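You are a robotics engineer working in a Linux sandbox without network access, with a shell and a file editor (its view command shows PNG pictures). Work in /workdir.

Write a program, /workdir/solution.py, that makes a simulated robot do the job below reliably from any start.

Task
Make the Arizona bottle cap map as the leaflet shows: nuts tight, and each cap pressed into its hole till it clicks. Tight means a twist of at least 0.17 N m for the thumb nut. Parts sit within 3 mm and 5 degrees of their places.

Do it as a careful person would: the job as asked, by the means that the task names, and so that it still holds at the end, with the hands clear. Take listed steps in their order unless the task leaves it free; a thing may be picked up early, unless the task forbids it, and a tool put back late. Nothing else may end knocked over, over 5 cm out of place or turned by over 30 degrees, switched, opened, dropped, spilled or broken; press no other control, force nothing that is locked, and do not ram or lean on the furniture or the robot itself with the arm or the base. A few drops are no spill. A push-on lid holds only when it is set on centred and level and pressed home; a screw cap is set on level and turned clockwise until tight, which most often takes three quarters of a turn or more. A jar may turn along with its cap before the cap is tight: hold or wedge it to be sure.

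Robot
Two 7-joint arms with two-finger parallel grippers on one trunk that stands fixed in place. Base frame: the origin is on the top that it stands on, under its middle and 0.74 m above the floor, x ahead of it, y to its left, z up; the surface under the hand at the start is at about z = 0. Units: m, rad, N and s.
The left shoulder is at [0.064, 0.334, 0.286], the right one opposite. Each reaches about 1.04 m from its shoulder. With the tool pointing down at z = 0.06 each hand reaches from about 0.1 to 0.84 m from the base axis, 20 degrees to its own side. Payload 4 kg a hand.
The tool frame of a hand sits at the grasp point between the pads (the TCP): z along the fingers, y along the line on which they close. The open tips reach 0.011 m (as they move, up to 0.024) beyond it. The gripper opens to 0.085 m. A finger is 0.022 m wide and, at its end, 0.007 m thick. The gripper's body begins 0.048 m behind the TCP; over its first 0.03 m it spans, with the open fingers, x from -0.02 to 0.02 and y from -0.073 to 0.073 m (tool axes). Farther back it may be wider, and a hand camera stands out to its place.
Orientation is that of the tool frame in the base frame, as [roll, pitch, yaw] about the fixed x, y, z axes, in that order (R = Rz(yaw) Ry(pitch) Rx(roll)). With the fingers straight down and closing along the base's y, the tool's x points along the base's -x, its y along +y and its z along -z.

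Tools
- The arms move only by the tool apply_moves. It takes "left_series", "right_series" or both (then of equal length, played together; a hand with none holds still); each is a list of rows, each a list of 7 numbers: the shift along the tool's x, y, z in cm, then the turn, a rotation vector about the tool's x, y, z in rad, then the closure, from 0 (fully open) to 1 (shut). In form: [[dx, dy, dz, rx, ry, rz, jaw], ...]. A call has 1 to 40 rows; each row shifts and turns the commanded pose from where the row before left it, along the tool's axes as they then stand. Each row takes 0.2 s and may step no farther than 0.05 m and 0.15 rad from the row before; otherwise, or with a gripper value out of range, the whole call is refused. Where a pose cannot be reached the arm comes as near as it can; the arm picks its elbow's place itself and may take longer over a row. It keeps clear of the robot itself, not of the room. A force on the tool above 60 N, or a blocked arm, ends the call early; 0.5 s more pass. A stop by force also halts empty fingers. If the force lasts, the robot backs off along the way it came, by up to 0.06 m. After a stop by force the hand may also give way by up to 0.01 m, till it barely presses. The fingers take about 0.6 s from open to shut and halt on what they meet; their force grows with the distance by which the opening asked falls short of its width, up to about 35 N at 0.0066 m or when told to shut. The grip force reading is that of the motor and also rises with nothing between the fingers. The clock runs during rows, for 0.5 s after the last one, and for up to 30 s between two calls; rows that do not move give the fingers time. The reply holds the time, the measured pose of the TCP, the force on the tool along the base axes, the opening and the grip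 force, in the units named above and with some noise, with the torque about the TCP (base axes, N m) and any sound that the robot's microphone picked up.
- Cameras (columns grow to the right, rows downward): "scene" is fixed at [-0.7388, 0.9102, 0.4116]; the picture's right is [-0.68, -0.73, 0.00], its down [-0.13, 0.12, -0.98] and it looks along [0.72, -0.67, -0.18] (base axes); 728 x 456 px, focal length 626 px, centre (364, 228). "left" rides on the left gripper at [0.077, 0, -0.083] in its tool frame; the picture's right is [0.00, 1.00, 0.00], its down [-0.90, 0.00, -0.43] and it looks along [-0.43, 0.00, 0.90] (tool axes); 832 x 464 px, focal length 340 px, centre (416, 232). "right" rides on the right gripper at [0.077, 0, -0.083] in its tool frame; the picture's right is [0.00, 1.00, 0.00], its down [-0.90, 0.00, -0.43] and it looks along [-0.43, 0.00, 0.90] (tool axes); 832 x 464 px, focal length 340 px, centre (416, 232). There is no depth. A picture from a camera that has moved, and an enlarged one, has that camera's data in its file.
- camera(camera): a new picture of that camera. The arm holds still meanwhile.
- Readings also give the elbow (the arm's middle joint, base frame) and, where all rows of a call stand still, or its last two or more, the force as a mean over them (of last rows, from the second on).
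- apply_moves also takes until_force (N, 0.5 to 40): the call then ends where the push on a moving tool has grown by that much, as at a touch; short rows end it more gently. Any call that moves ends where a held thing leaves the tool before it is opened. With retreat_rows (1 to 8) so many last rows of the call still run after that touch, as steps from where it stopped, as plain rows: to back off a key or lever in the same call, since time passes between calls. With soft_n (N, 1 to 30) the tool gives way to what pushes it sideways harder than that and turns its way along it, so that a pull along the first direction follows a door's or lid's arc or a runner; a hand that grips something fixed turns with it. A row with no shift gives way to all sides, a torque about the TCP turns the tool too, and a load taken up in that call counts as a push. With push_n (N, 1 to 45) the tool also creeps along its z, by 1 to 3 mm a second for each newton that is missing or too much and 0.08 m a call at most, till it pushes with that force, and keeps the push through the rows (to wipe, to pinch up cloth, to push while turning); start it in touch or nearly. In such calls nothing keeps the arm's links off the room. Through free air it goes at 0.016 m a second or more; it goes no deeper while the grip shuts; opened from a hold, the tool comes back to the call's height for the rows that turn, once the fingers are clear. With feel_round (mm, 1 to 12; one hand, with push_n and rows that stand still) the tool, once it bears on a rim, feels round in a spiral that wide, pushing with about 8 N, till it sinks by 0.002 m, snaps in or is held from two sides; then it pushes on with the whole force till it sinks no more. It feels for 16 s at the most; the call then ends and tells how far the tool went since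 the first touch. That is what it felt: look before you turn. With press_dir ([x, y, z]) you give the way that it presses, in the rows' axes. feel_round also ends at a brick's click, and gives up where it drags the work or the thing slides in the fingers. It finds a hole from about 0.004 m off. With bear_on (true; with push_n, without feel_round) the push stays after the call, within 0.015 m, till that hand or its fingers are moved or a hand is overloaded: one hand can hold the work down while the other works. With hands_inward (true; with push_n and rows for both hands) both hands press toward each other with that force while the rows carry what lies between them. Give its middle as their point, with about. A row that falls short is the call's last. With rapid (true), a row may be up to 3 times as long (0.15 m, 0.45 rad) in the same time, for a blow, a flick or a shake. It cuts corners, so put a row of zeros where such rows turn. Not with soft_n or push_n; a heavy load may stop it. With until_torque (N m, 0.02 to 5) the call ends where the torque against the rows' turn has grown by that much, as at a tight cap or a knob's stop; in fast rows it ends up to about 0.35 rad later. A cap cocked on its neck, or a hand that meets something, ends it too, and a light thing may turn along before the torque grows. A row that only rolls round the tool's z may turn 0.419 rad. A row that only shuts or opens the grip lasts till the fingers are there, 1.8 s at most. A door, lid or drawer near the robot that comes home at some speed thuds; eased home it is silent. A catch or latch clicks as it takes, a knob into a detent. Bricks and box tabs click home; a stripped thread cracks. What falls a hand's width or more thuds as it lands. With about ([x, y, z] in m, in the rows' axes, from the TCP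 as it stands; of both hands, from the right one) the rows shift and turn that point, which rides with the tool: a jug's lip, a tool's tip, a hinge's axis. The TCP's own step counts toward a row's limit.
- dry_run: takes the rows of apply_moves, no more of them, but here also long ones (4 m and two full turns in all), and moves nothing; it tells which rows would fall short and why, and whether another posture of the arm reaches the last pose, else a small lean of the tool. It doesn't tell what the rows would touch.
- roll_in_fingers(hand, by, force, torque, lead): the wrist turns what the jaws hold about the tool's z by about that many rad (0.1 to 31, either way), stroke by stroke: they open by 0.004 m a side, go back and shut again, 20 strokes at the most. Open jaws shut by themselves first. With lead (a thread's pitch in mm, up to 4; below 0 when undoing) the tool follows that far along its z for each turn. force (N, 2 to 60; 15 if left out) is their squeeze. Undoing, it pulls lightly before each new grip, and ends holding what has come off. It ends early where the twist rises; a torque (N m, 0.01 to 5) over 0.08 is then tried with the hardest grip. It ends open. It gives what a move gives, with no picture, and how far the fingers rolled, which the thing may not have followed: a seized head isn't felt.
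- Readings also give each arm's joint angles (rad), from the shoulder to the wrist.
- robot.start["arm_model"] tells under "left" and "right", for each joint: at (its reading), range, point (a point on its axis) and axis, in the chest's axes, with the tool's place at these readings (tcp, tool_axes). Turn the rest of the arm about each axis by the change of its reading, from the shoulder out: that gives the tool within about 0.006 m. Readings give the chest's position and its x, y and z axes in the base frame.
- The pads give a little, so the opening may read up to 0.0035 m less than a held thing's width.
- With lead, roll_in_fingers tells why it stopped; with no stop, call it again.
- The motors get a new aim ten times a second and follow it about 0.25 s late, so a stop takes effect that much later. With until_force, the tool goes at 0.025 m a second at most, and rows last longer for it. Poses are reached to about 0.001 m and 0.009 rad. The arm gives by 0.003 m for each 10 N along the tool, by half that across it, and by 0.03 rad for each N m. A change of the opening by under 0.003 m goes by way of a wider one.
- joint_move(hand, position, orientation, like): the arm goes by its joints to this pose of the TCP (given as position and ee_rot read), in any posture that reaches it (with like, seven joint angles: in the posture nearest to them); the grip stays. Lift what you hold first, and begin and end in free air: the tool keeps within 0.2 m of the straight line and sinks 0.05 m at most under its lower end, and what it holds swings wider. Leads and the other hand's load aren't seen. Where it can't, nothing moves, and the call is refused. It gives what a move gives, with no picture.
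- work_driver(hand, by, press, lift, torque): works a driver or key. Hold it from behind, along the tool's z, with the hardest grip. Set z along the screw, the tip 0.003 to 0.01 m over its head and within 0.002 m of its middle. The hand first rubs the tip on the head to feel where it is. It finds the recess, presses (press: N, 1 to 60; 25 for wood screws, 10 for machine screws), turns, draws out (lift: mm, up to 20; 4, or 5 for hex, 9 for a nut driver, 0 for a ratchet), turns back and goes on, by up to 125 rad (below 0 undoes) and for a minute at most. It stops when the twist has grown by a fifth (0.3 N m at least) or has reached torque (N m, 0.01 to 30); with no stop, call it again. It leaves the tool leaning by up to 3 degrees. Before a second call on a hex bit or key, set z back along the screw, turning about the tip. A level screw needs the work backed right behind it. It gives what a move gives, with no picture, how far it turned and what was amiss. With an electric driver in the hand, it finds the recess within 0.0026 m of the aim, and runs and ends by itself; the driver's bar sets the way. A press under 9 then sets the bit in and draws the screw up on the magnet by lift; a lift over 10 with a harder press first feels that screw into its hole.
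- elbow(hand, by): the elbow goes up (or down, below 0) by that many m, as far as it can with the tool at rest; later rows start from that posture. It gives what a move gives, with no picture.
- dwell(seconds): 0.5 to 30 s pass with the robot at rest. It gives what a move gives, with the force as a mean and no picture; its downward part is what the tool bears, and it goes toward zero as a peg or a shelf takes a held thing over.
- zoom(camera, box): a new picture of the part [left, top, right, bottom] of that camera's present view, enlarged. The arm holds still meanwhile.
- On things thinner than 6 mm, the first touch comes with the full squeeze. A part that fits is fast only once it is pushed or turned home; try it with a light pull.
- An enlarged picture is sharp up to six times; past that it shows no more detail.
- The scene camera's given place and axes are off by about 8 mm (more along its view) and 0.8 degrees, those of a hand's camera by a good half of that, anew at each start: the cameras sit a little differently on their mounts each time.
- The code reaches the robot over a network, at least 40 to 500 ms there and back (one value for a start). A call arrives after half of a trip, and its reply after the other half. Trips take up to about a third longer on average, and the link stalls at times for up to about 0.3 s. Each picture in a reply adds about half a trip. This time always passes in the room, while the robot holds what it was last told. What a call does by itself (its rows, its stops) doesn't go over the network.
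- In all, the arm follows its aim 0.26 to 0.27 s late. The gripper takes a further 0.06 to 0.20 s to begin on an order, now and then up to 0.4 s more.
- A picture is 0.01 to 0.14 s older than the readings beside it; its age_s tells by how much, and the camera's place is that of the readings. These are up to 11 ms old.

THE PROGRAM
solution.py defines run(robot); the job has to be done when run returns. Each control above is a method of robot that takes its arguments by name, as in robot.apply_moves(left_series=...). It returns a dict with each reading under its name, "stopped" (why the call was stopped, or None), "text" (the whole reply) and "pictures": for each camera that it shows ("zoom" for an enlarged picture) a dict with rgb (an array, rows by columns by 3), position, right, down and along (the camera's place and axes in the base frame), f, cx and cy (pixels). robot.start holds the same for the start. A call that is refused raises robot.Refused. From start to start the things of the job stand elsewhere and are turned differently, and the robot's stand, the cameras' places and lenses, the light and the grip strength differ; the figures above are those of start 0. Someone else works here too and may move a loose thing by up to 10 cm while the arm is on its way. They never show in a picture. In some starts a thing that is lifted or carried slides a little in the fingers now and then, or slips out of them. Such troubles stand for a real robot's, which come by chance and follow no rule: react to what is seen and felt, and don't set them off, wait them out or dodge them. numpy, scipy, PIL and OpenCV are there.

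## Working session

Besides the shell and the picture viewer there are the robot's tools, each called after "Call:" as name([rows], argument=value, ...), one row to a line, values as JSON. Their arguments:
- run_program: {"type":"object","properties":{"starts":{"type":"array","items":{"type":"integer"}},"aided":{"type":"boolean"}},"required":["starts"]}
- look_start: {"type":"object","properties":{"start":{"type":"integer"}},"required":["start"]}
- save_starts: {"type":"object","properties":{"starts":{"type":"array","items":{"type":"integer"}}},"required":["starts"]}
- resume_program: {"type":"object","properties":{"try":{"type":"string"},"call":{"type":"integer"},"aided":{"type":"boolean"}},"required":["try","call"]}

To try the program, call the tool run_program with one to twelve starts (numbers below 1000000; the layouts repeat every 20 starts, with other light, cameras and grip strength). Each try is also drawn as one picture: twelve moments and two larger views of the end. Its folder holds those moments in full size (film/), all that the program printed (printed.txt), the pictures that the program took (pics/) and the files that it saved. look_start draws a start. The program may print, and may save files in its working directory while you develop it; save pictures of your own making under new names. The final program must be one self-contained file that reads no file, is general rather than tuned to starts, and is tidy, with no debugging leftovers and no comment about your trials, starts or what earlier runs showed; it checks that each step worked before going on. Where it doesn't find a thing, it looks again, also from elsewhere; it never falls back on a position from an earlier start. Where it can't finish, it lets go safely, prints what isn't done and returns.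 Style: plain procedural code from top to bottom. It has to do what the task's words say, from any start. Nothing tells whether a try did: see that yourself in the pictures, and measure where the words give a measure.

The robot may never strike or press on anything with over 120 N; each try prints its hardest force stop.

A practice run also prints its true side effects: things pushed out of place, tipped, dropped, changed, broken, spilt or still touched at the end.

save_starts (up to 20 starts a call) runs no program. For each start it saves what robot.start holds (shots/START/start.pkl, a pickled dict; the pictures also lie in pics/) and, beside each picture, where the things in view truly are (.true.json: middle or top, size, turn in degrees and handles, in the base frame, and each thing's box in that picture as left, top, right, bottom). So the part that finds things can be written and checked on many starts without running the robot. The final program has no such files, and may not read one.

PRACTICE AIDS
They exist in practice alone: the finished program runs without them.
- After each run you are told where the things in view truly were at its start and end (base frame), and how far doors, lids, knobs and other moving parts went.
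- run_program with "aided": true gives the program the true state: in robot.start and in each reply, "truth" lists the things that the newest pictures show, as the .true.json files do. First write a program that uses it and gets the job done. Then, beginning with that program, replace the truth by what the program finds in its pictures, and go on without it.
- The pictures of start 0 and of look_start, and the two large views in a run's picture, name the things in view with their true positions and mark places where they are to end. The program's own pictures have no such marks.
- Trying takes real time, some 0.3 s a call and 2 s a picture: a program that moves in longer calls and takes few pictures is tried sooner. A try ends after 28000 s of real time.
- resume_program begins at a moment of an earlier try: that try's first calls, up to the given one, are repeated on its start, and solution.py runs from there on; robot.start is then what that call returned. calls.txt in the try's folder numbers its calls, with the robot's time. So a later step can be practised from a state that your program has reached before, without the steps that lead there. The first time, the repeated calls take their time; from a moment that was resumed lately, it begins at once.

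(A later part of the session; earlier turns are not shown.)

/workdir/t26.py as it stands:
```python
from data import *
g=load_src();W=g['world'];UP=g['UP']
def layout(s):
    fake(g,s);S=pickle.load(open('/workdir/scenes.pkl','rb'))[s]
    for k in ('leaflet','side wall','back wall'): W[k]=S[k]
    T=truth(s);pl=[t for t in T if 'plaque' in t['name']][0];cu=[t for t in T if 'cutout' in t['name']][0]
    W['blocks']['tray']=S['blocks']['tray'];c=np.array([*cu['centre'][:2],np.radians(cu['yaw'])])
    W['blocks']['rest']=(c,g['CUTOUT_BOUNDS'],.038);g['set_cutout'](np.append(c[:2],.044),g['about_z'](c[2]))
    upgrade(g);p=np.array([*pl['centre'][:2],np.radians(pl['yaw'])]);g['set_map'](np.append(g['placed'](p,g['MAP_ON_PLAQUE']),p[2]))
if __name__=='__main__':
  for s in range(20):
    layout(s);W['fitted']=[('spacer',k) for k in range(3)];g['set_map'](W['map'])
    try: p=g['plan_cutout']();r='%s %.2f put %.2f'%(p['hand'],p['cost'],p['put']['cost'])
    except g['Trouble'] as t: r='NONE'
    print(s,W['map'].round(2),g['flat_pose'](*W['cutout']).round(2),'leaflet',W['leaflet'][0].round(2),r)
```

```bash
cd /workdir; cat src/l_hold.py src/m_steps.py
```

```text
# ---------------------------------------------------------------- taking and holding parts

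def go_above(plan):
    make_room(plan["hand"])
    if not world["held"]:
        set_jaws(plan["hand"], plan["opening"])
    travel(plan["hand"], plan["above"])


def hold(hand, name, centre, turn, balls):
    """Note where a thing sits in the hand; balls (x, y, z, radius) cover it in its own frame."""
    tcp, tool = pose_of(hand)
    centre, turn = (centre - tcp) @ tool, tool.T @ turn
    world["held"] = {"hand": hand, "name": name, "centre": centre, "turn": turn,
                     "balls": [(*(centre + turn @ ball[:3]), ball[3]) for ball in np.array(balls, float)]}


def let_go(hand, opening, height=HOVER):
    """Open the fingers and draw them upward, square to the line on which they close."""
    world["held"] = None
    set_jaws(hand, opening)
    tcp, tool = pose_of(hand)
    slide(hand, tcp + height * unit(UP - tool[2, 1] * tool[:, 1]), step=0.02)


def forget(part):
    world["loose"] = [other for other in world["loose"] if other is not part]


def look_again(hand, part):
    """See a part anew from above it. Gives it as it is now where that is as it was, else None."""
    forget(part)
    seen = identify([snap(hand, part["centre"], 0.085)], part["centre"], 0.006, [part["name"]], part)
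    if seen and is_same(seen, part):
        world["loose"].append(seen)
        return seen
    return None


def pick(part, plan):
    """Go down around a part, grip it and lift it. Tells whether the hand has it."""
    hand, tcp, tool, grip = plan["hand"], plan["tcp"], plan["tool"], plan["grip"]
    settle(hand, tcp + 0.022 * UP, tool)
    if slide(hand, tcp, tool, step=0.003, until_force=4)["stopped"] and pose_of(hand)[0][2] > tcp[2] + 0.002:
        lift(hand, HOVER - 0.01)
        return False
    settle(hand, tcp, tool)
    set_jaws(hand, grip["squeeze"])
    raised = 0.005 * (grip["way"] == "skirt")
    if raised:
        lift(hand, raised, step=0.00025)
    if is_empty(hand) or not grip["widths"][0] < reading(hand, "gripper_width") < grip["widths"][1]:
        let_go(hand, plan["opening"])
        return False
    forget(part)
    at, tool = pose_of(hand)
    across, centre = tool[:, 1], part["centre"] + 0.6 * raised * UP
    pinched = across * (part["axis"] @ across)
    hold(hand, part["name"], centre + across * ((at - centre) @ across),
         with_axis(unit(pinched if grip["way"] == "face" else part["axis"] - pinched)), [(0, 0, 0, SIZE[part["kind"]][0] + 0.002)])
    try:
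        lift(hand, 0.012, step=0.003)
    except Trouble:
        world["lost at"].pop()
        world["loose"].append(part)
        let_go(hand, plan["opening"], HOVER - 0.012)
        return False
    lift(hand, HOVER - 0.012)
    return True


def refit_held():
    """See how the part sits between the fingers, since it may have slid."""
    held = world["held"]
    tcp, tool = pose_of(held["hand"])
    view = in_tool_frame(snap(held["hand"], tcp + tool @ held["centre"], 0.055))
    outline, slack = part_outline(kind_of(held["name"])), np.array([0.001, 0.0004, 0.001, 0.02, 0.06, 1e-4])
    fits = []
    for sunk, tipped in ((0, 0), (0.004, 0), (0, 0.4), (0, -0.4), (0.004, 0.4), (0.004, -0.4)):
        centre, turn, score = fit_outline([view], outline, held["centre"] - sunk * UP @ tool,
                                          Rotation.from_rotvec([0, tipped, 0]).as_matrix() @ held["turn"], slack, (0.003, 0.0015, 0.0008))
        fits.append((score - 0.04 * bool(sunk or tipped), centre, turn))
    score, centre, turn = max(fits, key=lambda fit: fit[0])
    if score > 0.25:
        held.update(centre=centre, turn=turn)


def set_down(seat):
    """Set the held part down so that it can be taken anew, and see how it has come to lie."""
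    refit_held()
    plan = plan_set_down(seat)
    go_above(plan)
    settle(plan["hand"], plan["tcp"] + 0.014 * UP, plan["tool"])
    slide(plan["hand"], plan["tcp"] - 0.0015 * UP, plan["tool"], step=0.0015, until_force=3)
    if plan["tilt"] < 0.3:
        world["loose"].append(plan["part"])
    else:
        world["lost at"].append(plan["part"]["centre"])
    let_go(plan["hand"], plan["opening"])


def hand_above(point, but=None):
    """Bring a hand straight above a point, unless one is there, and tell which."""
    for hand in HANDS:
        tcp, tool = pose_of(hand)
        if np.linalg.norm((tcp - point)[:2]) < 0.02 and 0.04 < tcp[2] - point[2] < 0.09 and tool[2, 2] < -0.995:
            return hand
    plan = plan_above(point, 0.0, 0.035, but=but)
    go_above(plan)
    return plan["hand"]


def touch(hand, point, force):
    """Press the shut finger tips down on a point, and tell the height at which they meet that force."""
    tool, tcp = tool_axes(side_of(pose_of(hand)[1])), point + tip_reach(0) * UP
    set_jaws(hand, 0.0)
    settle(hand, tcp + 0.008 * UP, tool)
    slide(hand, tcp - (0.003 + 0.0004 * force) * UP, tool, step=0.001, until_force=force)
    return pose_of(hand)[0][2] - tip_reach(0)


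def drag(part, aside, way):
    """Draw a part along under the finger tips, which bear on its top so far aside of its middle."""
    top = part["centre"] + aside + half_height(part["kind"], -part["axis"]) * UP
    hand = hand_above(top, part)
    touch(hand, top - 0.002 * UP, 2)
    play(hand, np.zeros((5, 6)), push_n=DRAG_PUSH)
    slide(hand, pose_of(hand)[0] + way, step=0.001, push_n=DRAG_PUSH)
    lift(hand, 0.04)


def draw_clear(part):
    """Draw a part that cannot be gripped toward where there is the most room; out of a hole, by its high side."""
    ways = heading(SIDES)
    places = part["centre"] + 0.025 * ways
    room = from_kit(places[:, None] + 0.02 * ways + 0.002 * UP, part).min(1) + 0.1 * np.minimum(from_room(places), 0.1)
    high = unit(-part["axis"] * [1, 1, 0] * np.sign(part["axis"][2]))
    if from_holes(part["centre"]) < 0.012:
        room += ways @ high
    way = ways[(room + world["random"].uniform(0, 0.002, len(ways))).argmax()]
    forget(part)
    world["lost at"].append(part["centre"] + 0.02 * way)
    drag(part, 0.005 * (way if is_level(part) else high), 0.025 * way)


def fetch(name, seat):
    """Get a part into a hand that can put it on its seat, setting it down on the way where one grip cannot do both."""
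    misses, unseen = 0, None
    for tries in range(20):
        find_missing(name)
        plan = best_grip(name, seat, 0.15 * tries)
        thought = plan["part"]
        if np.isinf(plan["cost"]) or misses == 4:
            misses = 0
            draw_clear(thought)
            continue
        go_above(plan)
        part = look_again(plan["hand"], thought)
        if part is None and unseen and is_same(thought, unseen):
            part = thought
            world["loose"].append(part)
        if part is None:
            unseen = thought
            world["lost at"].append(thought["centre"])
        elif not pick(part, dict(plan, tcp=plan["tcp"] + part["centre"] - thought["centre"])):
            misses += 1
        elif plan["direct"]:
            return plan["hand"]
        else:
            misses = 0
            set_down(seat)
    raise Trouble(f"no {name} part could be picked up")


def poise(seat, height, most_change):
    """Hold the part upright at a height above its seat, and give the tool pose that puts it on the seat."""
    held = world["held"]
    hand, (_, tool) = held["hand"], pose_of(held["hand"])
    settle(hand, seat + height * UP - tool @ held["centre"], tool)
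    refit_held()
    if abs(held_lean() - lean_of(tool)) > most_change:
        raise Trouble(f"the {held['name']} part sits aslant in the fingers")
    tool = tool_axes(side_of(tool), held_lean())
    return seat - tool @ held["centre"], tool


def lower_on_stud(seat, most_change, most_short):
    """Lower the held part over a stud to within most_short of its seat, trying a little to each side where it stops sooner."""
    hand, name = world["held"]["hand"], world["held"]["name"]
    entry = STUD_TOP + SIZE[name][1] / 2 + 0.0025 - seat[2]
    tcp, tool = poise(seat, entry + 0.0055, most_change)
    for shift in (0 * UP, 0 * UP, *0.0011 * heading(SIDES[::6]), *0.0022 * heading(SIDES[3::6])):
        settle(hand, tcp + shift + entry * UP, tool)
        slide(hand, tcp + shift - 0.003 * UP, tool, step=0.001, until_force=4)
        if pose_of(hand)[0][2] - tcp[2] < most_short:
            return
        lift(hand, tcp[2] + entry - pose_of(hand)[0][2])
    raise Trouble(f"the {name} does not go onto its stud")


def lower_to_hole(seat):
    """Bring the held cap as low over its hole as the fingers allow."""
    hand = world["held"]["hand"]
    tcp, tool = poise(seat, 0.018, 0.3)
    tcp[2] += max(0.003, MAP_TOP + 0.0008 + lowest_of_hand(tool[None])[0] - seat[2])
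    slide(hand, tcp, tool, step=0.002, until_force=2)
    if pose_of(hand)[0][2] > tcp[2] + 0.002:
        raise Trouble("something lies in the cap's way")
    settle(hand, tcp, tool)


# ---------------------------------------------------------------- the steps of the leaflet

def mark_fitted(name, place):
    world["fitted"].append((name, place))
    world.update({"clicked": False, "lost at": []})
    set_map(world["map"])


def find_stud(hand, place):
    """Shift the map by where a close picture shows one of its studs, unless the held part hides it."""
    top, (tcp, tool) = placed(world["map"], STUDS[place], STUD_TOP), pose_of(hand)
    if from_segment(tcp + tool @ world["held"]["centre"], present_view(hand)["at"], top) < 0.016:
        return
    centre, _, score = fit_outline([snap(hand, top - 0.005 * UP, 0.04)], lambda eye: bare_stud(eye, place), top, np.eye(3),
                                   np.array([0.003, 0.003, 1e-6, 1e-6, 1e-6, 1e-6]), (0.003, 0.0015, 0.0008, 0.0005))
    if score < 0.2:
        raise Trouble("a stud is not where it was")
    set_map(world["map"] + [*(centre - top)[:2], 0])


def follow_map(hand):
    """Correct the map's pose by the cutout's holes in the hand's picture."""
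    pose, score = fit_board([snap(hand)], cutout_outline, world["map"], MAP_TOP)
    if score < 0.2:
        raise Trouble("the map is not where it was")
    set_map(pose)


def seen_on_seat(view, name, place):
    """The part as a close picture shows it about upright at its seat, or None. A nut may be high on its stud, a cap beside its hole."""
    seated = {"name": name, "kind": kind_of(name), "centre": seat_of(name, place), "axis": UP}
    if seated["kind"] == "cap":
        part = make_out(view, seated["centre"], DRAW_REACH, [name], dict(seated, centre=seated["centre"] + 0.001 * UP))
        return part if part and part["axis"][2] > 0.88 else None
    fits = [fit_part([view], dict(seated, centre=seated["centre"] + height * UP)) for height in ((0, 0.0035, 0.007) if name == "nut" else (0,))]
    part = max(fits, key=lambda fit: fit["score"])
    return part if part["score"] > 0.3 and np.linalg.norm((part["centre"] - seated["centre"])[:2]) < 0.005 else None


def fell_on_seat(name, place):
    """A part that has gone astray, where it lies at its very seat, or None."""
    return seen_on_seat(close_up(seat_of(name, place), 0.075), name, place) if name in missing() else None


def fit_spacer(name, place):
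    if not fell_on_seat(name, place):
        hand = fetch(name, seat_of(name, place))
        go_above(plan_put(seat_of(name, place)))
        find_stud(hand, place)
        lower_on_stud(seat_of(name, place), 0.2, 0.003)
        let_go(hand, 0.028, 0.05)
        if not seen_on_seat(snap(hand, seat_of(name, place)), name, place):
            world["lost at"].append(seat_of(name, place))
            raise Trouble("the spacer is not on its stud")
    mark_fitted(name, place)


def plan_cutout():
    """A hand, and two holes for its fingers, that serve both where the cutout lies and on the map."""
    centre, turn = world["cutout"]
    clear = max(STUD_TOP, world["blocks"]["cutout"][2] + 0.003)
    plans = []
    for first, second in [pair[::order] for pair in HOLE_PAIRS for order in (1, -1)]:
        line = HOLES[second] - HOLES[first]
        apart, tool = np.linalg.norm(line), tool_axes(np.arctan2(line[1], line[0]) + np.pi / 2)
        opening = apart - 0.0094
        tcp = np.append(HOLES[first] + line / 2, tip_reach(opening))
        at = centre + turn @ tcp
        at[2] = max(at[2], support(at) + tcp[2]) + 0.004 + 0.04 * np.hypot(*turn[2, :2])
        extra = 25 * np.linalg.norm(tcp[:2] - CUTOUT_BALANCE) + 0.3 * (apart < 0.05) + world["random"].uniform(0, 0.2)
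        for hand in HANDS:
            take = cheapest(hand, at[None], (turn @ tool)[None], opening, opening)
            put = cheapest(hand, placed(world["map"], tcp[None, :2], clear + tcp[2]),
                           (about_z(world["map"][2]) @ tool)[None], apart, apart)
            plans.append(dict(take, cost=take["cost"] + put["cost"] + extra, grip=(tcp, tool), put=put))
    best = min(plans, key=lambda plan: plan["cost"])
    if np.isinf(best["cost"]):
        raise Trouble("no hand can carry the cutout to the plaque")
    return best


def take_cutout(plan):
    """Put the fingers through two holes, pinch the wood between them and lift the cutout."""
    hand, opening = plan["hand"], plan["opening"]
    go_above(plan)
    centre, turn, score = fit_cutout(snap(hand), *world["cutout"], (0.004, 0.002, 0.001))
    if score < 0.3:
        raise Trouble("the cutout is not where it was")
    tcp, tool = centre + turn @ plan["grip"][0], turn @ plan["grip"][1]
    settle(hand, tcp - 0.007 * tool[:, 2], tool)
    slide(hand, tcp + 0.0062 * tool[:, 2], tool, step=0.001, until_force=3)
    if (pose_of(hand)[0] - tcp) @ tool[:, 2] < 0.004:
        raise Trouble("the fingers do not go into the cutout's holes")
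    set_jaws(hand, opening - 0.004)
    slide(hand, tcp + 0.011 * tool[:, 2], tool, step=0.001, until_force=3)
    set_jaws(hand, 0.0)
    if abs(reading(hand, "gripper_width") - (opening - 0.0075)) > 0.005:
        let_go(hand, opening)
        raise Trouble("the fingers do not hold the cutout")
    hold(hand, "cutout", centre, turn, [(x, y, 0, 0.016) for x in np.linspace(-0.085, 0.085, 7) for y in np.linspace(-0.104, 0.104, 8)])
    slide(hand, np.array([*tcp[:2], max(centre[2] + 0.045, 0.095) + plan["grip"][0][2]]), about_z(flat_pose(centre, turn)[2]) @ plan["grip"][1], step=0.008)
    del world["blocks"]["cutout"]


def lower_cutout(pose, top, height):
    """Lower the held cutout level to a pose, and tell how far above it stopped."""
    held = world["held"]
    hand = held["hand"]
    for look in (True, False):
        tool = about_z(pose[2]) @ held["turn"].T
        tcp = np.append(pose[:2], top) - tool @ held["centre"]
        settle(hand, tcp + height * UP, tool)
        if look:
            centre, turn, score = fit_cutout(in_tool_frame(snap(hand)), held["centre"], held["turn"], (0.004, 0.002, 0.001))
            held.update({"centre": centre, "turn": turn} if score > 0.3 else {})
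    slide(hand, tcp - 0.004 * UP, tool, step=0.001, until_force=6)
    return pose_of(hand)[0][2] - tcp[2]


def fit_cutout_on_studs(name, place):
    locate_cutout()
    locate_map()
    plan = plan_cutout()
    hand = plan["hand"]
    try:
        take_cutout(plan)
        travel(hand, plan["put"]["above"])
        if lower_cutout(world["map"], MAP_TOP, 0.025) > 0.003:
            lift(hand, HOVER - 0.015)
            travel(hand, plan["above"])
            pose = world["blocks"]["rest"][0]
            lower_cutout(pose, CUTOUT_TOP_ON_REST, 0.025)
            let_go(hand, plan["opening"] - 0.001)
            set_cutout(np.append(pose[:2], CUTOUT_TOP_ON_REST), about_z(pose[2]))
            raise Trouble("the cutout does not go onto the studs")
    finally:
        if world["lost at"] and "cutout" not in world["blocks"]:
            set_cutout(np.append(world["lost at"].pop()[:2], STUD_TOP), world["cutout"][1])
    let_go(hand, plan["opening"] - 0.001, 0.09)
    centre, turn, score = fit_cutout(snap(hand), np.append(world["map"][:2], MAP_TOP), about_z(world["map"][2]), (0.004, 0.002, 0.001))
    set_cutout(centre, turn)
    if score < 0.3 or abs(centre[2] - MAP_TOP) > 0.003 or turn[2, 2] < 0.999:
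        raise Trouble("the cutout does not lie flat on the spacers")
    mark_fitted(name, place)


def roll(hand, angle, step, sink, **options):
    """Roll the tool clockwise about its z, sinking as it does."""
    count = int(abs(angle) / step) + 1
    return play(hand, [[0, 0, sink / count, 0, 0, angle / count]] * count, **options)


def twist(hand, opening, angle, step, torque):
    """One stroke on the nut between the fingers: grip, roll, let go and roll back. Tells whether it met that torque."""
    _, start = pose_of(hand)
    set_jaws(hand, opening)
    if reading(hand, "gripper_width") < NUT_WIDTH - 0.0018:
        raise Trouble("the nut is not between the fingers")
    stopped = roll(hand, angle, step, angle * THREAD_PITCH / (2 * np.pi), until_torque=torque)["stopped"]
    set_jaws(hand, NUT_WIDTH + 0.009)
    tcp, tool = pose_of(hand)
    rolled = angle / 2 + wrap(Rotation.from_matrix(start.T @ tool).as_rotvec()[2] - angle / 2)
    roll(hand, -rolled, 0.41, tcp[2] - NUT_GRIP_HEIGHT)
    return "torque" in (stopped or "")


def screw_down(hand, stroke):
    """Run the nut down its stud with a moderate grip, then tighten it slowly with the hardest, to well past what is asked."""
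    set_jaws(hand, 0.0)
    moderate = NUT_WIDTH - 0.0066 * min(1, RUNNING_SQUEEZE / max(reading(hand, "grasp_force"), 1))
    for count in range(int(75 / stroke)):
        seated = twist(hand, moderate, stroke, 0.3, 0.11) or count * stroke > 45
        if seated and twist(hand, 0.0, 0.8, 0.025, TIGHT):
            if not twist(hand, 0.0, 0.8, 0.025, TIGHT + 0.1):
                twist(hand, 0.0, 0.8, 0.025, TIGHT + 0.1)
            return
    raise Trouble("the nut does not get tight")


def fit_nut(name, place):
    on_stud = fell_on_seat(name, place)
    hands = HANDS if on_stud else [fetch(name, seat_of(name, place))]
    plan = plan_above(seat_of(name, place) - 0.002 * UP, 2 * SIZE[name][0], SEAT_HOVER[name], hands)
    hand, (above, stroke) = plan["hand"], plan_roll(plan)
    go_above(dict(plan, above=above))
    follow_map(hand)
    if on_stud:
        tcp, tool = np.append(seat_of(name, place)[:2], NUT_GRIP_HEIGHT), tool_axes(side_of(pose_of(hand)[1]))
        settle(hand, tcp + 0.025 * UP, tool)
        slide(hand, tcp, tool, step=0.003, until_force=4)
    else:
        find_stud(hand, place)
        lower_on_stud(seat_of(name, place), 0.1, 0.0078)
    world["held"] = None
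    world["lost at"].append(seat_of(name, place))
    screw_down(hand, stroke)
    let_go(hand, 0.036, 0.05)
    follow_map(hand)
    top = seat_of(name, place) + SIZE[name][1] / 2 * UP
    if abs(touch(hand, top, 3) - top[2]) > 0.0015:
        raise Trouble("the nut is not screwed down")
    lift(hand, 0.05)
    mark_fitted(name, place)


def look_at_cap(name, place):
    """The cap that lies at a hole, and the way from the middle of its rim to that of the hole."""
    looked_from = [joints_of(hand) for hand in HANDS]
    hand = hand_above(seat_of(name, place) + SIZE["cap"][1] / 2 * UP)
    if world["asked opening"][hand] < CAP_RELEASE:
        set_jaws(hand, CAP_RELEASE)
    if np.abs(joints_of(hand) - looked_from[HANDS.index(hand)]).max() > 0.05:
        follow_map(hand)
    cap = seen_on_seat(snap(hand, seat_of(name, place), 0.075), name, place)
    if not cap:
        raise Trouble("the cap does not lie at its hole")
    return cap, (seat_of(name, place) - cap["centre"] + SIZE["cap"][1] / 2 * cap["axis"]) * [1, 1, 0]


def press_home(name, place):
    """Press a cap into its hole till it clicks. One that lies off or aslant is first drawn there by its rear, which holds it level."""
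    top = seat_of(name, place) + SIZE["cap"][1] / 2 * UP
    for tries in range(5):
        cap, way = look_at_cap(name, place)
        if cap["axis"][2] < 0.99 or np.linalg.norm(way) > (0.0012 if tries else 0.0022):
            drag(cap, -0.007 * unit(way), way)
            cap, way = look_at_cap(name, place)
        if cap["axis"][2] > 0.99 and np.linalg.norm(way) < 0.0028:
            hand = hand_above(top)
            height = touch(hand, top, 30 if tries else 18)
            lift(hand, 0.04)
            if world["clicked"] or tries and -0.0025 < height - top[2] < -0.0004:
                return
    world["loose"].append(cap)
    raise Trouble("the cap does not go home in its hole")


def fit_cap(name, place):
    if not fell_on_seat(name, place):
        hand = fetch(name, seat_of(name, place))
        go_above(plan_put(seat_of(name, place)))
        follow_map(hand)
        lower_to_hole(seat_of(name, place))
        world["clicked"] = False
        let_go(hand, CAP_RELEASE, 0.035)
    world["lost at"].append(seat_of(name, place))
    press_home(name, place)
    mark_fitted(name, place)
```

```bash
cd /workdir; cat src/y_begin.py src/z_main.py dev2.py dev3.py; cat mk.sh lv.sh lv2.sh data.py; cat t33.py
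```

```text
def begin(robot):
    """Start with cautious guesses for the room, until it has been seen."""
    world.clear()
    world.update({"robot": robot, "reply": robot.start, "asked opening": dict.fromkeys(HANDS, FULL_OPEN),
                  "mount": {hand: np.zeros(6) for hand in HANDS}, "blocks": {}, "posts": {"pegs": [], "map": []},
                  "blocked": {hand: [] for hand in HANDS}, "loose": [], "held": None, "fitted": [], "lost at": [], "clicked": False, "random": np.random.default_rng(0),
                  "back wall": 0.635, "side wall": -0.475, "sill end": 0.155,
                  "leaflet": (np.array([0.40, 0.05, 0.0]), 0.35)})
    world["bases"] = {hand: np.array(robot.start["arm_model"][hand]["point"][0][:2]) for hand in HANDS}


def rise():
    """Draw both hands up and back, clear of the work."""
    for hand in HANDS:
        x, y, z = pose_of(hand)[0]
        slide(hand, np.array([min(x, 0.42), max(y, -0.34), max(z, 0.35)]))


# ---------------------------------------------------------------- the job

def back_off(seat):
    """After trouble: raise the hands from the work, and set down a part that is still held."""
    for hand in HANDS:
        if pose_of(hand)[0][2] < 0.1:
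            if not world["held"] and not is_empty(hand):
                set_jaws(hand, min(reading(hand, "gripper_width") + 0.008, FULL_OPEN))
            lift(hand, 0.05)
    if world["held"] and world["held"]["name"] != "cutout":
        set_down(seat)


def attempt(label, step, *arguments, recover=None, tries=10):
    """Do a step; where it goes wrong, recover and try anew."""
    for count in range(tries):
        try:
            if count and recover:
                recover()
            return step(*arguments)
        except Missing:
            raise
        except Trouble as trouble:
            print(f"{label}: {trouble}")
    raise Trouble(f"{label} went wrong too often")


def assemble():
    """The leaflet's steps in their order. Within one, places near the tray come first, so that caps cross few open holes."""
    steps = {"spacer": fit_spacer, "cutout": fit_cutout_on_studs, "nut": fit_nut}
    for group in (("spacer",), ("cutout",), ("nut",), ("white", "red", "yellow"), ("blue",)):
        for name, place in sorted((step for step in STEPS if step[0] in group), key=lambda step: seat_of(*step)[1]):
            attempt(f"{name} {place + 1}", steps.get(name, fit_cap), name, place,
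                    recover=lambda: (back_off(seat_of(name, place)), locate_map()))


def withdraw():
    """Leave both hands empty and clear of the work."""
    back_off(np.array([0.33, 0.0, MAP_TOP]))
    for hand in HANDS:
        make_room(hand)


def run(robot):
    begin(robot)
    try:
        attempt("survey", survey, tries=3)
        assemble()
    except Trouble as trouble:
        print("Stopped:", trouble)
    try:
        attempt("withdrawing", withdraw, tries=3)
    except Trouble as trouble:
        print("Stopped:", trouble)
    left = [f"{name} {place + 1}" for name, place in STEPS if (name, place) not in world["fitted"]]
    print("Not done: " + ", ".join(left) if left else "The map is finished.")

# ======== dev logging (not part of the final program)
import pickle,builtins,functools,time,traceback,copy
np.set_printoptions(precision=4,suppress=True,linewidth=200)
LOG=open('log.txt','w');DEV={'n':0,'depth':0,'meta':{}}
def log(*a): builtins.print('%4d %6.1f '%(DEV['n'],world['reply']['clock'])+'. '*DEV['depth']+' '.join(map(str,a)),file=LOG,flush=True)
def print(*a,**k):
    if not k: log('PRINT',*a)
    builtins.print(*a,**k)
def brief(x):
    if isinstance(x,dict):
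        if 'rgb' in x: return 'V%d'%x['picture'].get('n',0)
        if 'above' in x: return 'plan(%s %.2f lean %.0f side %.0f tcp %s%s)'%(x['hand'],x['cost'],np.degrees(np.arcsin(x['tool'][2,0])),np.degrees(np.arctan2(x['tool'][1,0],x['tool'][0,0])),x['tcp'],' INDIRECT'*(not x.get('direct',True))+(' '+x['grip']['way'] if isinstance(x.get('grip'),dict) else ''))
        if 'kind' in x: return '%s(%s%s %.2f)'%(x.get('name',x['kind']),x['centre'],'' if x['axis'][2]>.9999 else x['axis'].round(2),x.get('score',0))
        if 'turn' in x: return 'held(%s %s ax %s)'%(x['name'],x['centre'],x['turn'][:,2].round(3))
        return '{}'
    if isinstance(x,np.ndarray): return str(x) if x.size<8 else ('z'+str(x[:,2].round(3)) if x.shape==(3,3) else 'A%d'%len(x))
    if isinstance(x,(list,tuple)): return '['+','.join(map(brief,x))+']' if len(x)<6 else 'L%d'%len(x)
    if isinstance(x,(float,np.floating)): return '%.4f'%x
    return '' if callable(x) else str(x)
def traced(name,enter=False,after=None):
    f=globals()[name]
    def w(*a,**k):
        if enter: log('>',name,*map(brief,a))
        DEV['depth']+=enter
        try: r=f(*a,**k)
        finally: DEV['depth']-=enter
        if not enter or r is not None or after: log('<' if enter else '=',name,*([] if enter else map(brief,a)),'->',brief(r),after() if after else '')
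        return r
    globals()[name]=w
for _n in 'survey calibrate inspect locate_map locate_cutout fit_spacer fit_cutout_on_studs fit_nut fit_cap set_down back_off screw_down take_cutout overview lower_on_stud lower_to_hole press_home drag draw_clear'.split(): traced(_n,True)
traced('refit_held',False,lambda:brief(world['held']))
traced('fit_mount',False,lambda:world['mount'])
traced('find_room',False,lambda:(world['leaflet'],world['side wall'],world['back wall']))
traced('find_stud',False,lambda:world['map'])
traced('list_caps',False,lambda:Counter(p['name'] for p in world['loose']))
for _n in 'identify make_out look_at_cap best_grip plan_set_down plan_roll plan_cutout pick poise lower_cutout touch seen_on_seat plan_put fit_board fit_cutout'.split(): traced(_n)
class Counting:
    def __init__(s,r): s.r=r; s.start=r.start; s.Refused=r.Refused
    def __getattr__(s,name):
        def w(**k):
            if world.get('reply',{}).get('clock',0)>DEV.get('cap',1900): raise RuntimeError('dev time cap')
            DEV['n']+=1; r=getattr(s.r,name)(**k)
            for p in r.get('pictures',{}).values():
                p['n']=DEV['n']; h=k.get('camera')
                if h:
                    st={a:b for a,b in world.items() if a not in('robot','random','reply')}; st['reply']={a:b for a,b in world['reply'].items() if a not in('pictures','truth')}
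                    META.write(pickle.dumps((DEV['n'],h,{a:b for a,b in p.items() if a!='rgb'},st,r.get('truth')))); META.flush()
            if name in('apply_moves','joint_move','roll_in_fingers'):
                h=k.get('hand') or('left' if 'left_series' in k else 'right'); rows=k.get(h+'_series',[0,0]); heard=[l for l in r['text'].split('\n') if 'heard' in l]
                CALLS.write('%d %.1f %s %s %d p %s F %s M %s w %.4f g %.1f j %s %s %s\n'%(DEV['n'],r['clock'],name[0],h[0],len(rows),r[h+'_position'],r[h+'_contact_force'],r[h+'_moment'],r[h+'_gripper_width'],r[h+'_grasp_force'],np.round(r[h+'_joint angles'],2).tolist(),r['stopped'] or '',heard or ''));CALLS.flush()
                if heard or (r['stopped'] and 'as much as was asked' not in r['stopped']) or 'until_torque' in k or (len(rows)==1 and r[h+'_grasp_force']>3 and r[h+'_gripper_width']>.005 and not np.any(rows[0][:6])):
                    log('  !',h[0],'z',r[h+'_position'][2],'F',r[h+'_contact_force'],'Mz',r[h+'_moment'][2],'w',r[h+'_gripper_width'],'g',r[h+'_grasp_force'],(r['stopped'] or '')[:110],heard or '')
            return r
        return w
META=open('meta.pk','wb');CALLS=open('moves.txt','w');_run=run
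def run(robot):
    t0=time.time()
    try: _run(Counting(robot))
    except Exception: log('CRASH',traceback.format_exc()); builtins.print(traceback.format_exc()[-600:])
    log('END real %.0f cpu %.0f'%(time.time()-t0,time.process_time()))

# ======== fault injection (dev only)
DEV.update(cap=1750,p=.5,R=np.random.default_rng(0),armed=False,spare=set(),label='')
_travel,_let_go,_attempt,_survey=travel,let_go,attempt,survey
def travel(hand,goal):
    h=world['held'];R=DEV['R']
    if h and h['hand']==hand and DEV['armed'] and h['name'] not in DEV['spare']:
        DEV['armed']=False
        if R.random()<DEV['p']:
            at,tool=pose_of(hand);to=forward(hand,goal)[2][0];to[2]=max(to[2],at[2]);f=R.uniform(.05,1.)
            n=int(np.linalg.norm(to-at)*f/.035)+1;d=100*tool.T@(to-at)*f/n;c=float(np.clip(1-world['asked opening'][hand]/FULL_OPEN,0,1))
            o=float(np.clip(1-(reading(hand,'gripper_width')+.007)/FULL_OPEN,0,1))
            log('INJECT drop',h['name'],at+(to-at)*f)
            if h['name']=='cutout': DEV['spare'].add('cutout')
            call('apply_moves',**{hand+'_series':[[*d,0,0,0,o if i>=n-2 else c] for i in range(n)]+[[0]*6+[o]]*2+[[0]*6+[c]]*3})
    return _travel(hand,goal)
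def let_go(hand,opening,height=HOVER):
    R=DEV['R']
    if opening==CAP_RELEASE and world['held'] and R.random()<.25:
        d=R.uniform(.003,.016)*heading(R.uniform(0,6.28));log('INJECT offset',d);lift(hand,.003);slide(hand,pose_of(hand)[0]+d,until_force=3)
    return _let_go(hand,opening,height)
_hold=hold
def hold(hand,name,*a):
    DEV['armed']=name=='cutout' or DEV.setdefault('drops',Counter())[DEV['label']]<2
    DEV.setdefault('drops',Counter())[DEV['label']]+=1
    return _hold(hand,name,*a)
def survey():
    _survey()
    seed=int(abs(world['robot'].start['left_position'][0])*1e4)+SEED;DEV['R']=np.random.default_rng(seed);DEV['armed']=False;DEV['spare']=set()
    DEV['mode']=MODE(seed);log('MODE',DEV['mode'])
    if DEV['mode']=='caps':
        STEPS[:]=[s for s in STEPS if s[0]!='nut'];DEV['spare']={'spacer','cutout'}
    else: DEV['p']=.65
def attempt(label,step,*a,**k):
    DEV['label']=label
    if not a: return _attempt(label,step,*a,**k)
    try: return _attempt(label,step,*a,**dict(k,tries=5))
    except Trouble as t:
        log('GIVEUP',label,t)
        if a[0]=='cutout': raise
        STEPS.remove(a);back_off(seat_of(*a))
SEED=0
MODE=lambda s:('caps','all')[s%2]
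#!/bin/bash
cd /workdir; cat src/[a-y]_*.py "${@:-src/z_main.py}" > solution.py; python3 -m py_compile solution.py
#!/bin/bash
# lv.sh dir from to : log lines by call number, without the roll strokes
awk -v a=${2:-0} -v b=${3:-99999} '$1>=a && $1<=b' /workdir/runs/$1/log.txt | grep -v '\. \.   ! .* g [0-9]\+\.[0-9]  $' | sed 's/  */ /g; s/\[ /[/g; s/ \]/]/g; s/ \. \./ ../; s/\b0\.\([0-9]\)/.\1/g' | cut -c1-${W:-190}
#!/bin/bash
# brief log: lv2.sh dir from to
./lv.sh $1 $2 $3 | grep -v "fit_board\|> inspect\|> locate_map\|> back_off\|> overview\|< overview\|< inspect\|identify.*-> None" | sed -E 's/^ ?([0-9]+) [0-9.]+ [. ]*/\1 /; s/identify (V[0-9]+) .* -> /id \1 /; s/best_grip [a-z]+ \[[^]]*\] [0-9.]+ -> /grip /; s/= pick .* -> /pick /; s/Mz [-.0-9]+ //; s/stopped.*left the tool.*/LEFT/; s/= //; s/tcp //' | cut -c1-${W:-130}
from fake import *
import json,cv2
np.set_printoptions(precision=4,suppress=True,linewidth=170)
def rdir(s): return f'/workdir/runs/{"010" if s<10 else "011"}_start{s}'
def views(g,s,d=None,pat='sv*.pkl'):
    return [g['as_view'](**pickle.load(open(f,'rb'))) for f in sorted(glob.glob((d or rdir(s))+'/'+pat))]
def truth(s):
    seen={}
    for f in glob.glob(f'/workdir/shots/{s}/pics/*.true.json'):
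        for t in json.load(open(f))['things']: seen[(t['name'],tuple(t['centre']))]=t
    T=list(seen.values())
    extra={0:[(0.052,-0.069,0.006),(0.065,-0.139,0.006)],16:[(0.215,-0.274,0.006)]}.get(s,[])
    return T+[dict(name='spacer',centre=list(c),yaw=0,tilt=0) for c in extra]
def save(name,im): cv2.imwrite('/workdir/v/'+name,np.clip(im,0,255).astype(np.uint8)[...,::-1] if im.ndim==3 else np.clip(im,0,255).astype(np.uint8))
def grid(ims,cols):
    H=max(i.shape[0] for i in ims);W=max(i.shape[1] for i in ims)
    ims=[np.pad(i if i.ndim==3 else np.dstack([i]*3),((0,H-i.shape[0]+2),(0,W-i.shape[1]+2),(0,0))) for i in ims]
    while len(ims)%cols: ims.append(np.zeros_like(ims[0]))
    return np.vstack([np.hstack(ims[i:i+cols]) for i in range(0,len(ims),cols)])
def ortho(g,v,x0,x1,y0,y1,res,z):
    X,Y=np.meshgrid(np.arange(x1,x0,-res),np.arange(y1,y0,-res),indexing='ij')
    uv=(g['project'](v,np.stack([X,Y,np.full_like(X,z)],-1))-0.5).astype(np.float32)
    return cv2.remap(v['rgb'],uv[...,0],uv[...,1],cv2.INTER_LINEAR)
def ready(g,s):
    fake(g,s); g['world']['mount'].update(pickle.load(open('/workdir/mounts.pkl','rb'))[s]); return views(g,s)
def scene(g,s):
    fake(g,s); g['world'].update(pickle.load(open('/workdir/scenes.pkl','rb'))[s]); return views(g,s)
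def run_world(g,d):
    s=int(d.split('start')[-1]); fake(g,s); g['world'].update(pickle.load(open(d+'/W.pk','rb'))); return s
def V1(g,d,n): return g['as_view'](**pickle.load(open(f'{d}/{n}.pkl','rb')))
def draw(g,v,outline,c,R,im=None,col=(0,255,0)):
    im=np.ascontiguousarray(v['rgb'].clip(0,255).astype(np.uint8)) if im is None else im
    P,_=outline((v['at']-c)@R)
    for u in g['project'](v,c+P@R.T)-0.5: cv2.circle(im,tuple(int(x) for x in np.round(np.clip(u,-9999,9999)*16)),16,col,-1,cv2.LINE_AA,4)
    return im
_M={}
def meta(d):
    if d not in _M:
        f=open(f'/workdir/runs/{d}/meta.pk','rb');_M[d]={}
        while True:
            try: m=pickle.load(f);_M[d][m[0]]=m
            except EOFError: break
    return _M[d]
def pic(d,n):
    fs=sorted((f for f in glob.glob(f'/workdir/runs/{d}/pics/*.png') if '/000_' not in f),key=lambda f:int(f.split('/')[-1].split('_')[0]))
    assert len(fs)==len(meta(d)),(len(fs),len(meta(d)))
    return cv2.imread(fs[sorted(meta(d)).index(n)])[...,::-1].copy()
def at(g,d,n):
    """restore the world as it was at picture n; returns the view"""
    _,h,p,st,tr=meta(d)[n];fake(g,int(d.split('start')[-1])%20);import copy;g['world'].update(copy.deepcopy(st));g['TRUTH']=tr
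    return g['as_view'](h,dict(p,rgb=pic(d,n)),st['reply'][h+'_gripper_width'])
def upgrade(g):
    W=g['world'];W.setdefault('sill end',W['back wall']-.58)
    if W['back wall']!=.635: W['sill end']=W['back wall']-.58
    for k,(p,h,t) in list(W['blocks'].items()):
        if np.ndim(h)==1: W['blocks'][k]=(p,g['OUTLINE'] if k=='cutout' else g['SQUARE']*h,t)
_at,_scene=at,scene
def at(g,d,n):
    v=_at(g,d,n);upgrade(g);return v
def scene(g,s):
    v=_scene(g,s);upgrade(g);return v
# replay identify / seen_on_seat of logged runs with the present code
from data import *
import re,sys,time
from multiprocessing import Pool
F=lambda s:np.array(s.split(),float)
def part(s):
    m=re.match(r'(\w+)\(\[([^]]*)\](?:\[([^]]*)\])? ([-\d.]+)\)',s.strip())
    return m and dict(name=m[1],kind=g['kind_of'](m[1]),centre=F(m[2]),axis=g['unit'](F(m[3])) if m[3] else g['UP'],score=float(m[4]))
def show(p): return p and '%s%s%s %.2f'%(p['name'],p['centre'],'' if p['axis'][2]==1 else p['axis'].round(2),p['score'])
def one(a):
    d,l=a;l,old=l.split(' -> ');old=part(old)
    m=re.search(r'identify \[?V(\d+)\]? \[([^]]*)\] ([\d.]+) \[([^]]*)\](.*)',l)
    if m:
        n=int(m[1]);v=at(g,d,n);former=part(m[5]);mode='again' if former else 'inspect'
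        if mode not in MODES: return
        new=g['identify']([v],F(m[2]),.006 if former else float(m[3]),m[4].split(','),former)
    else:
        m=re.search(r'seen_on_seat V(\d+) (\w+) (\d+)',l);n=int(m[1]);mode='seat'
        if m[2] in('nut','spacer') or mode not in MODES: return
        v=at(g,d,n);c=g['seat_of'](m[2],int(m[3]))
        new=g['identify']([v],c,.024,[m[2]],dict(name=m[2],kind='cap',centre=c+[0,0,.001],axis=g['UP']))
    same=(not old and not new) or bool(old and new and np.linalg.norm(old['centre']-new['centre'])<.002 and abs(old['axis']@new['axis'])>.99 and (old['name'] in('cap',new['name'])))
    T=[t for t in (meta(d)[n][4] or []) if np.linalg.norm(np.subtract(t['centre'],(new or old or dict(centre=9))['centre']))<.02]
    return mode,same,'%s %s %d old %s new %s T %s'%(mode,d,n,show(old),show(new),[(t['name'][:6],t['centre'],t['tilt']) for t in T][:1])
if __name__=='__main__':
    g=load_src();cv2.setNumThreads(1);MODES=sys.argv[1].split(',')
    A=[(d.split('/')[-1],l.strip()) for d in sorted(glob.glob('runs/'+sys.argv[2])) for l in open(d+'/log.txt') if re.search('= (identify|seen_on_seat)',l)]
    R=[r for r in Pool(2).map(one,A,8) if r]
    for m,s,t in R:
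        if not s: print(t)
    print({m:(sum(r[1] for r in R if r[0]==m),sum(r[0]==m for r in R)) for m in MODES})
```

```bash
cd /workdir; cat t22.py; cat t29.py; cat fake.py; (time python3 t33.py inspect '038_start*') > /tmp/t33i.out 2>&1; tail -60 /tmp/t33i.out | cut -c1-220
```

```text
from data import *
import re,time
g=load_src();W=g['world'];UP=g['UP']
d='026_start3';M=meta(d);ns=sorted(M)
n=[n for n in ns if len(M[n][3]['fitted'])==7][0]
def tryplan(name,xy,axis,place=2):
    at(g,d,n);W['random']=np.random.default_rng(0);W['held']=None;t=time.time();kind=g['kind_of'](name);axis=np.array(axis,float)
    c=np.array([*xy,0.]);c[2]=g['support'](c)+g['half_height'](kind,axis)
    W['loose']=[p for p in W['loose'] if p['name']!=name]+[dict(name=name,kind=kind,centre=c,axis=axis)]
    seat=g['seat_of'](name,place);p=g['best_grip'](name,seat,0);part=p['part'];hand=p['hand']
    print(name,c,axis,hand,round(p['cost'],2),'direct' if p['direct'] else '','skirt' if p['skirt'] else '','lean',np.degrees(g['lean_of'](p['tool'])).round(),round(time.time()-t,1),end=' | ')
    if np.isinf(p['cost']): print(); return
    c=(part['centre']-p['tcp'])@p['tool'];T=p['tool'].T@g['with_axis'](part['axis'])
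    W['held']=dict(hand=hand,name=name,centre=c,turn=T,balls=[(*c,.017)]);g['forget'](part)
    if p['direct']: q=g['plan_put'](seat);print('put',round(q['cost'],2),q['tcp'])
    else:
        q=g['plan_set_down'](seat);print('down',round(q['cost'],2),(q['tcp']+q['tool']@c),'lean',np.degrees(g['lean_of'](q['tool'])).round(),'tilt',np.degrees(np.arccos((q['tool']@T)[2,2])).round(),round(time.time()-t,1))
at(g,d,n);print({k:v[0] for k,v in W['blocks'].items()},W['leaflet'])
for xy in ((.3,-.05),(.18,0.),(.42,-.06),(.33,.1),(.3,-.22),(.17,.2),(.25,.3)):
    tryplan('white',xy,(0,0,-1))
    tryplan('white',xy,(0,0,1))
tryplan('nut',(.3,-.05),(0,0,-1));tryplan('nut',(.3,-.05),(1,0,0));tryplan('nut',(.3,-.05),(0,1,0))
from t26 import *
import time
for s in range(20):
    layout(s);bad=[];t=time.time();vias=0
    W['reply']=dict(W['reply']);worst=0
    for name,place in sorted(g['STEPS'],key=lambda st:(['spacer','cutout','nut'].index(st[0]) if st[0] in('spacer','cutout','nut') else 3+(st[0]=='blue'),g['seat_of'](*st)[1])):
        if name!='cutout':
            kind=g['kind_of'](name);seat=g['seat_of'](name,place)
            c={h:g['put_costs'](h,kind,seat,g['LEANS'][:1])[0] for h in g['HANDS']}
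            try:
                p=g['plan_above'](kind,seat);worst=max(worst,p['cost'])
                if kind=='nut':
                    st=g['plan_roll'](p)[1]
                    if st<2.5: bad.append(('stroke',place,round(st,1)))
            except g['Trouble']: bad.append((name,place,'ABOVE'))
            if min(c.values())>1.2: bad.append((name,place,round(min(c.values()),1)))
        W['fitted'].append((name,place));g['set_map'](W['map'])
    print(s,round(worst,2),bad,end='; ')
import pickle,glob,numpy as np
def load_src(extra=()):
    g={'__name__':'sol'}
    for f in sorted(glob.glob('/workdir/src/[a-y]_*.py'))+list(extra): exec(compile(open(f).read(),f,'exec'),g)
    return g
class R:
    class Refused(Exception): pass
def fake(g,s):
    r=R(); r.start=pickle.load(open(f'/workdir/shots/{s}/start.pkl','rb')); g['begin'](r); return r
inspect 038_start10 35 old None new spacer[ 0.2158 -0.3439  0.0199][-0.99  0.01  0.16] 0.31 T []
inspect 038_start10 40 old spacer[ 0.5783 -0.1528  0.006 ] 0.40 new spacer[ 0.5786 -0.1526  0.0073][-0.16 -0.1   0.98] 0.41 T [('spacer', [0.579, -0.153, 0.006], 0)]
inspect 038_start11 42 old None new spacer[ 0.5    -0.0669  0.0205][0.   0.91 0.41] 0.34 T []
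inspect 038_start11 134 old None new spacer[0.1881 0.1546 0.03  ][-0.93  0.26  0.24] 0.27 T []
inspect 038_start11 144 old spacer[ 0.1353 -0.0021  0.029 ][ 0.03 -1.   -0.03] 0.30 new spacer[ 0.1235 -0.0015  0.0105][-0.91 -0.04  0.42] 0.38 T []
inspect 038_start11 147 old None new spacer[ 0.2831 -0.0141  0.0104][ 0.04 -0.91  0.41] 0.28 T []
inspect 038_start11 162 old None new spacer[0.2653 0.2032 0.0302][-0.94  0.1   0.32] 0.28 T []
inspect 038_start13 52 old None new spacer[ 0.4863 -0.1044  0.0092][0.01 1.   0.08] 0.31 T []
inspect 038_start14 34 old spacer[ 0.2665 -0.3984  0.009 ][ 0.   -0.99  0.13] 0.28 new nut[ 0.2665 -0.394   0.0236][-0.01 -0.97  0.23] 0.36 T []
inspect 038_start14 39 old nut[ 0.2654 -0.126   0.0224][-1.    0.01  0.01] 0.35 new spacer[ 0.267  -0.1045  0.0205][-0.01  0.9   0.44] 0.35 T []
inspect 038_start14 45 old spacer[ 0.4967 -0.1115  0.009 ][-0.01  1.    0.02] 0.33 new spacer[ 0.5049 -0.1147  0.0203][-0.92  0.    0.39] 0.37 T []
inspect 038_start14 49 old None new spacer[ 0.5382 -0.1129  0.0102][ 0.89 -0.33  0.32] 0.28 T []
inspect 038_start15 44 old None new spacer[ 0.2654 -0.1656  0.0102][-0.97 -0.01  0.23] 0.28 T []
inspect 038_start15 47 old None new spacer[ 0.2655 -0.4462  0.0103][-0.94  0.    0.35] 0.31 T []
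inspect 038_start15 48 old None new spacer[ 0.2564 -0.4218  0.0203][-0.94  0.01  0.35] 0.27 T []
inspect 038_start18 36 old spacer[ 0.2661 -0.348   0.019 ][-1.    0.01  0.09] 0.28 new spacer[ 0.2646 -0.3465  0.0101][-0.98 -0.01  0.2 ] 0.32 T []
inspect 038_start18 44 old None new spacer[ 0.2627 -0.0653  0.0204][-0.01  0.95  0.31] 0.27 T []
inspect 038_start18 47 old spacer[ 0.5458 -0.1205  0.009 ][-0.01  1.    0.07] 0.31 new None T []
inspect 038_start19 35 old nut[ 0.3905 -0.3872  0.0075] 0.62 new nut[ 0.3907 -0.387   0.0098][-0.04 -0.04  1.  ] 0.62 T [('thumb ', [0.39, -0.387, 0.008], 0)]
inspect 038_start19 37 old nut[ 0.442  -0.3494  0.0224][-0.03  1.    0.08] 0.38 new nut[ 0.4519 -0.3432  0.0138][ 0.96 -0.01  0.28] 0.38 T []
inspect 038_start19 42 old None new spacer[ 0.4866 -0.0896  0.0105][-0.73  0.54  0.42] 0.28 T []
inspect 038_start19 43 old None new spacer[ 0.4866 -0.0628  0.0105][-0.77  0.47  0.44] 0.28 T []
inspect 038_start4 36 old None new spacer[ 0.215  -0.3465  0.0103][-0.95 -0.    0.31] 0.30 T []
inspect 038_start6 36 old None new spacer[ 0.2643 -0.1649  0.0104][ 0.93 -0.    0.37] 0.31 T []
inspect 038_start6 415 old None new nut[ 0.5762 -0.2158  0.0136][-0.38 -0.9   0.22] 0.42 T []
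inspect 038_start6 419 old nut[ 0.2653 -0.4     0.0124][ 1.   -0.    0.09] 0.28 new nut[ 0.2643 -0.3992  0.0229][ 1.  -0.   0.1] 0.28 T []
inspect 038_start6 424 old nut[ 0.4536 -0.1108  0.0124][-1.    0.06  0.04] 0.29 new nut[ 0.4558 -0.1055  0.0327][-0.99  0.08  0.09] 0.31 T []
inspect 038_start6 433 old nut[ 0.2791 -0.4468  0.0224][ 0.   -1.    0.02] 0.30 new nut[ 0.2745 -0.4424  0.024 ][-0.89 -0.    0.45] 0.34 T []
inspect 038_start6 441 old None new nut[ 0.7095 -0.2024  0.0139][ 0.95 -0.01  0.32] 0.28 T []
inspect 038_start6 444 old None new nut[ 0.5599 -0.194   0.0132][-0.22  0.97  0.13] 0.38 T []
inspect 038_start7 36 old spacer[ 0.2141 -0.1152  0.009 ][1.   0.   0.02] 0.33 new spacer[ 0.2168 -0.1128  0.0105][-0.01  0.88  0.48] 0.34 T []
inspect 038_start7 47 old None new spacer[0.3766 0.2319 0.0105][-0.05  0.88  0.48] 0.33 T []
inspect 038_start7 48 old None new spacer[0.3978 0.2333 0.0105][-0.06  0.87  0.49] 0.33 T []
inspect 038_start7 49 old None new spacer[0.3501 0.2303 0.0105][-0.04  0.87  0.49] 0.33 T []
inspect 038_start7 50 old None new spacer[0.3086 0.2278 0.0105][-0.04  0.88  0.48] 0.33 T []
inspect 038_start7 51 old None new spacer[0.2385 0.2226 0.0106][0.04 0.85 0.53] 0.29 T []
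inspect 038_start7 52 old None new spacer[0.461  0.2545 0.0104][0.94 0.06 0.35] 0.29 T []
inspect 038_start7 53 old None new spacer[0.4259 0.1898 0.0302][-0.07  0.96  0.28] 0.35 T []
inspect 038_start7 217 old None new spacer[ 0.2179 -0.3976  0.0203][-0.94 -0.01  0.33] 0.31 T []
inspect 038_start7 220 old None new spacer[ 0.2179 -0.3973  0.0203][-0.95 -0.01  0.31] 0.32 T []
inspect 038_start7 224 old spacer[ 0.2226 -0.1118  0.019 ][ 0.   -1.   -0.04] 0.33 new spacer[ 0.2201 -0.1148  0.0205][-0.9   0.    0.44] 0.33 T []
{'inspect': (121, 162)}

real	1m18.230s
user	2m29.888s
sys	0m1.089s
```

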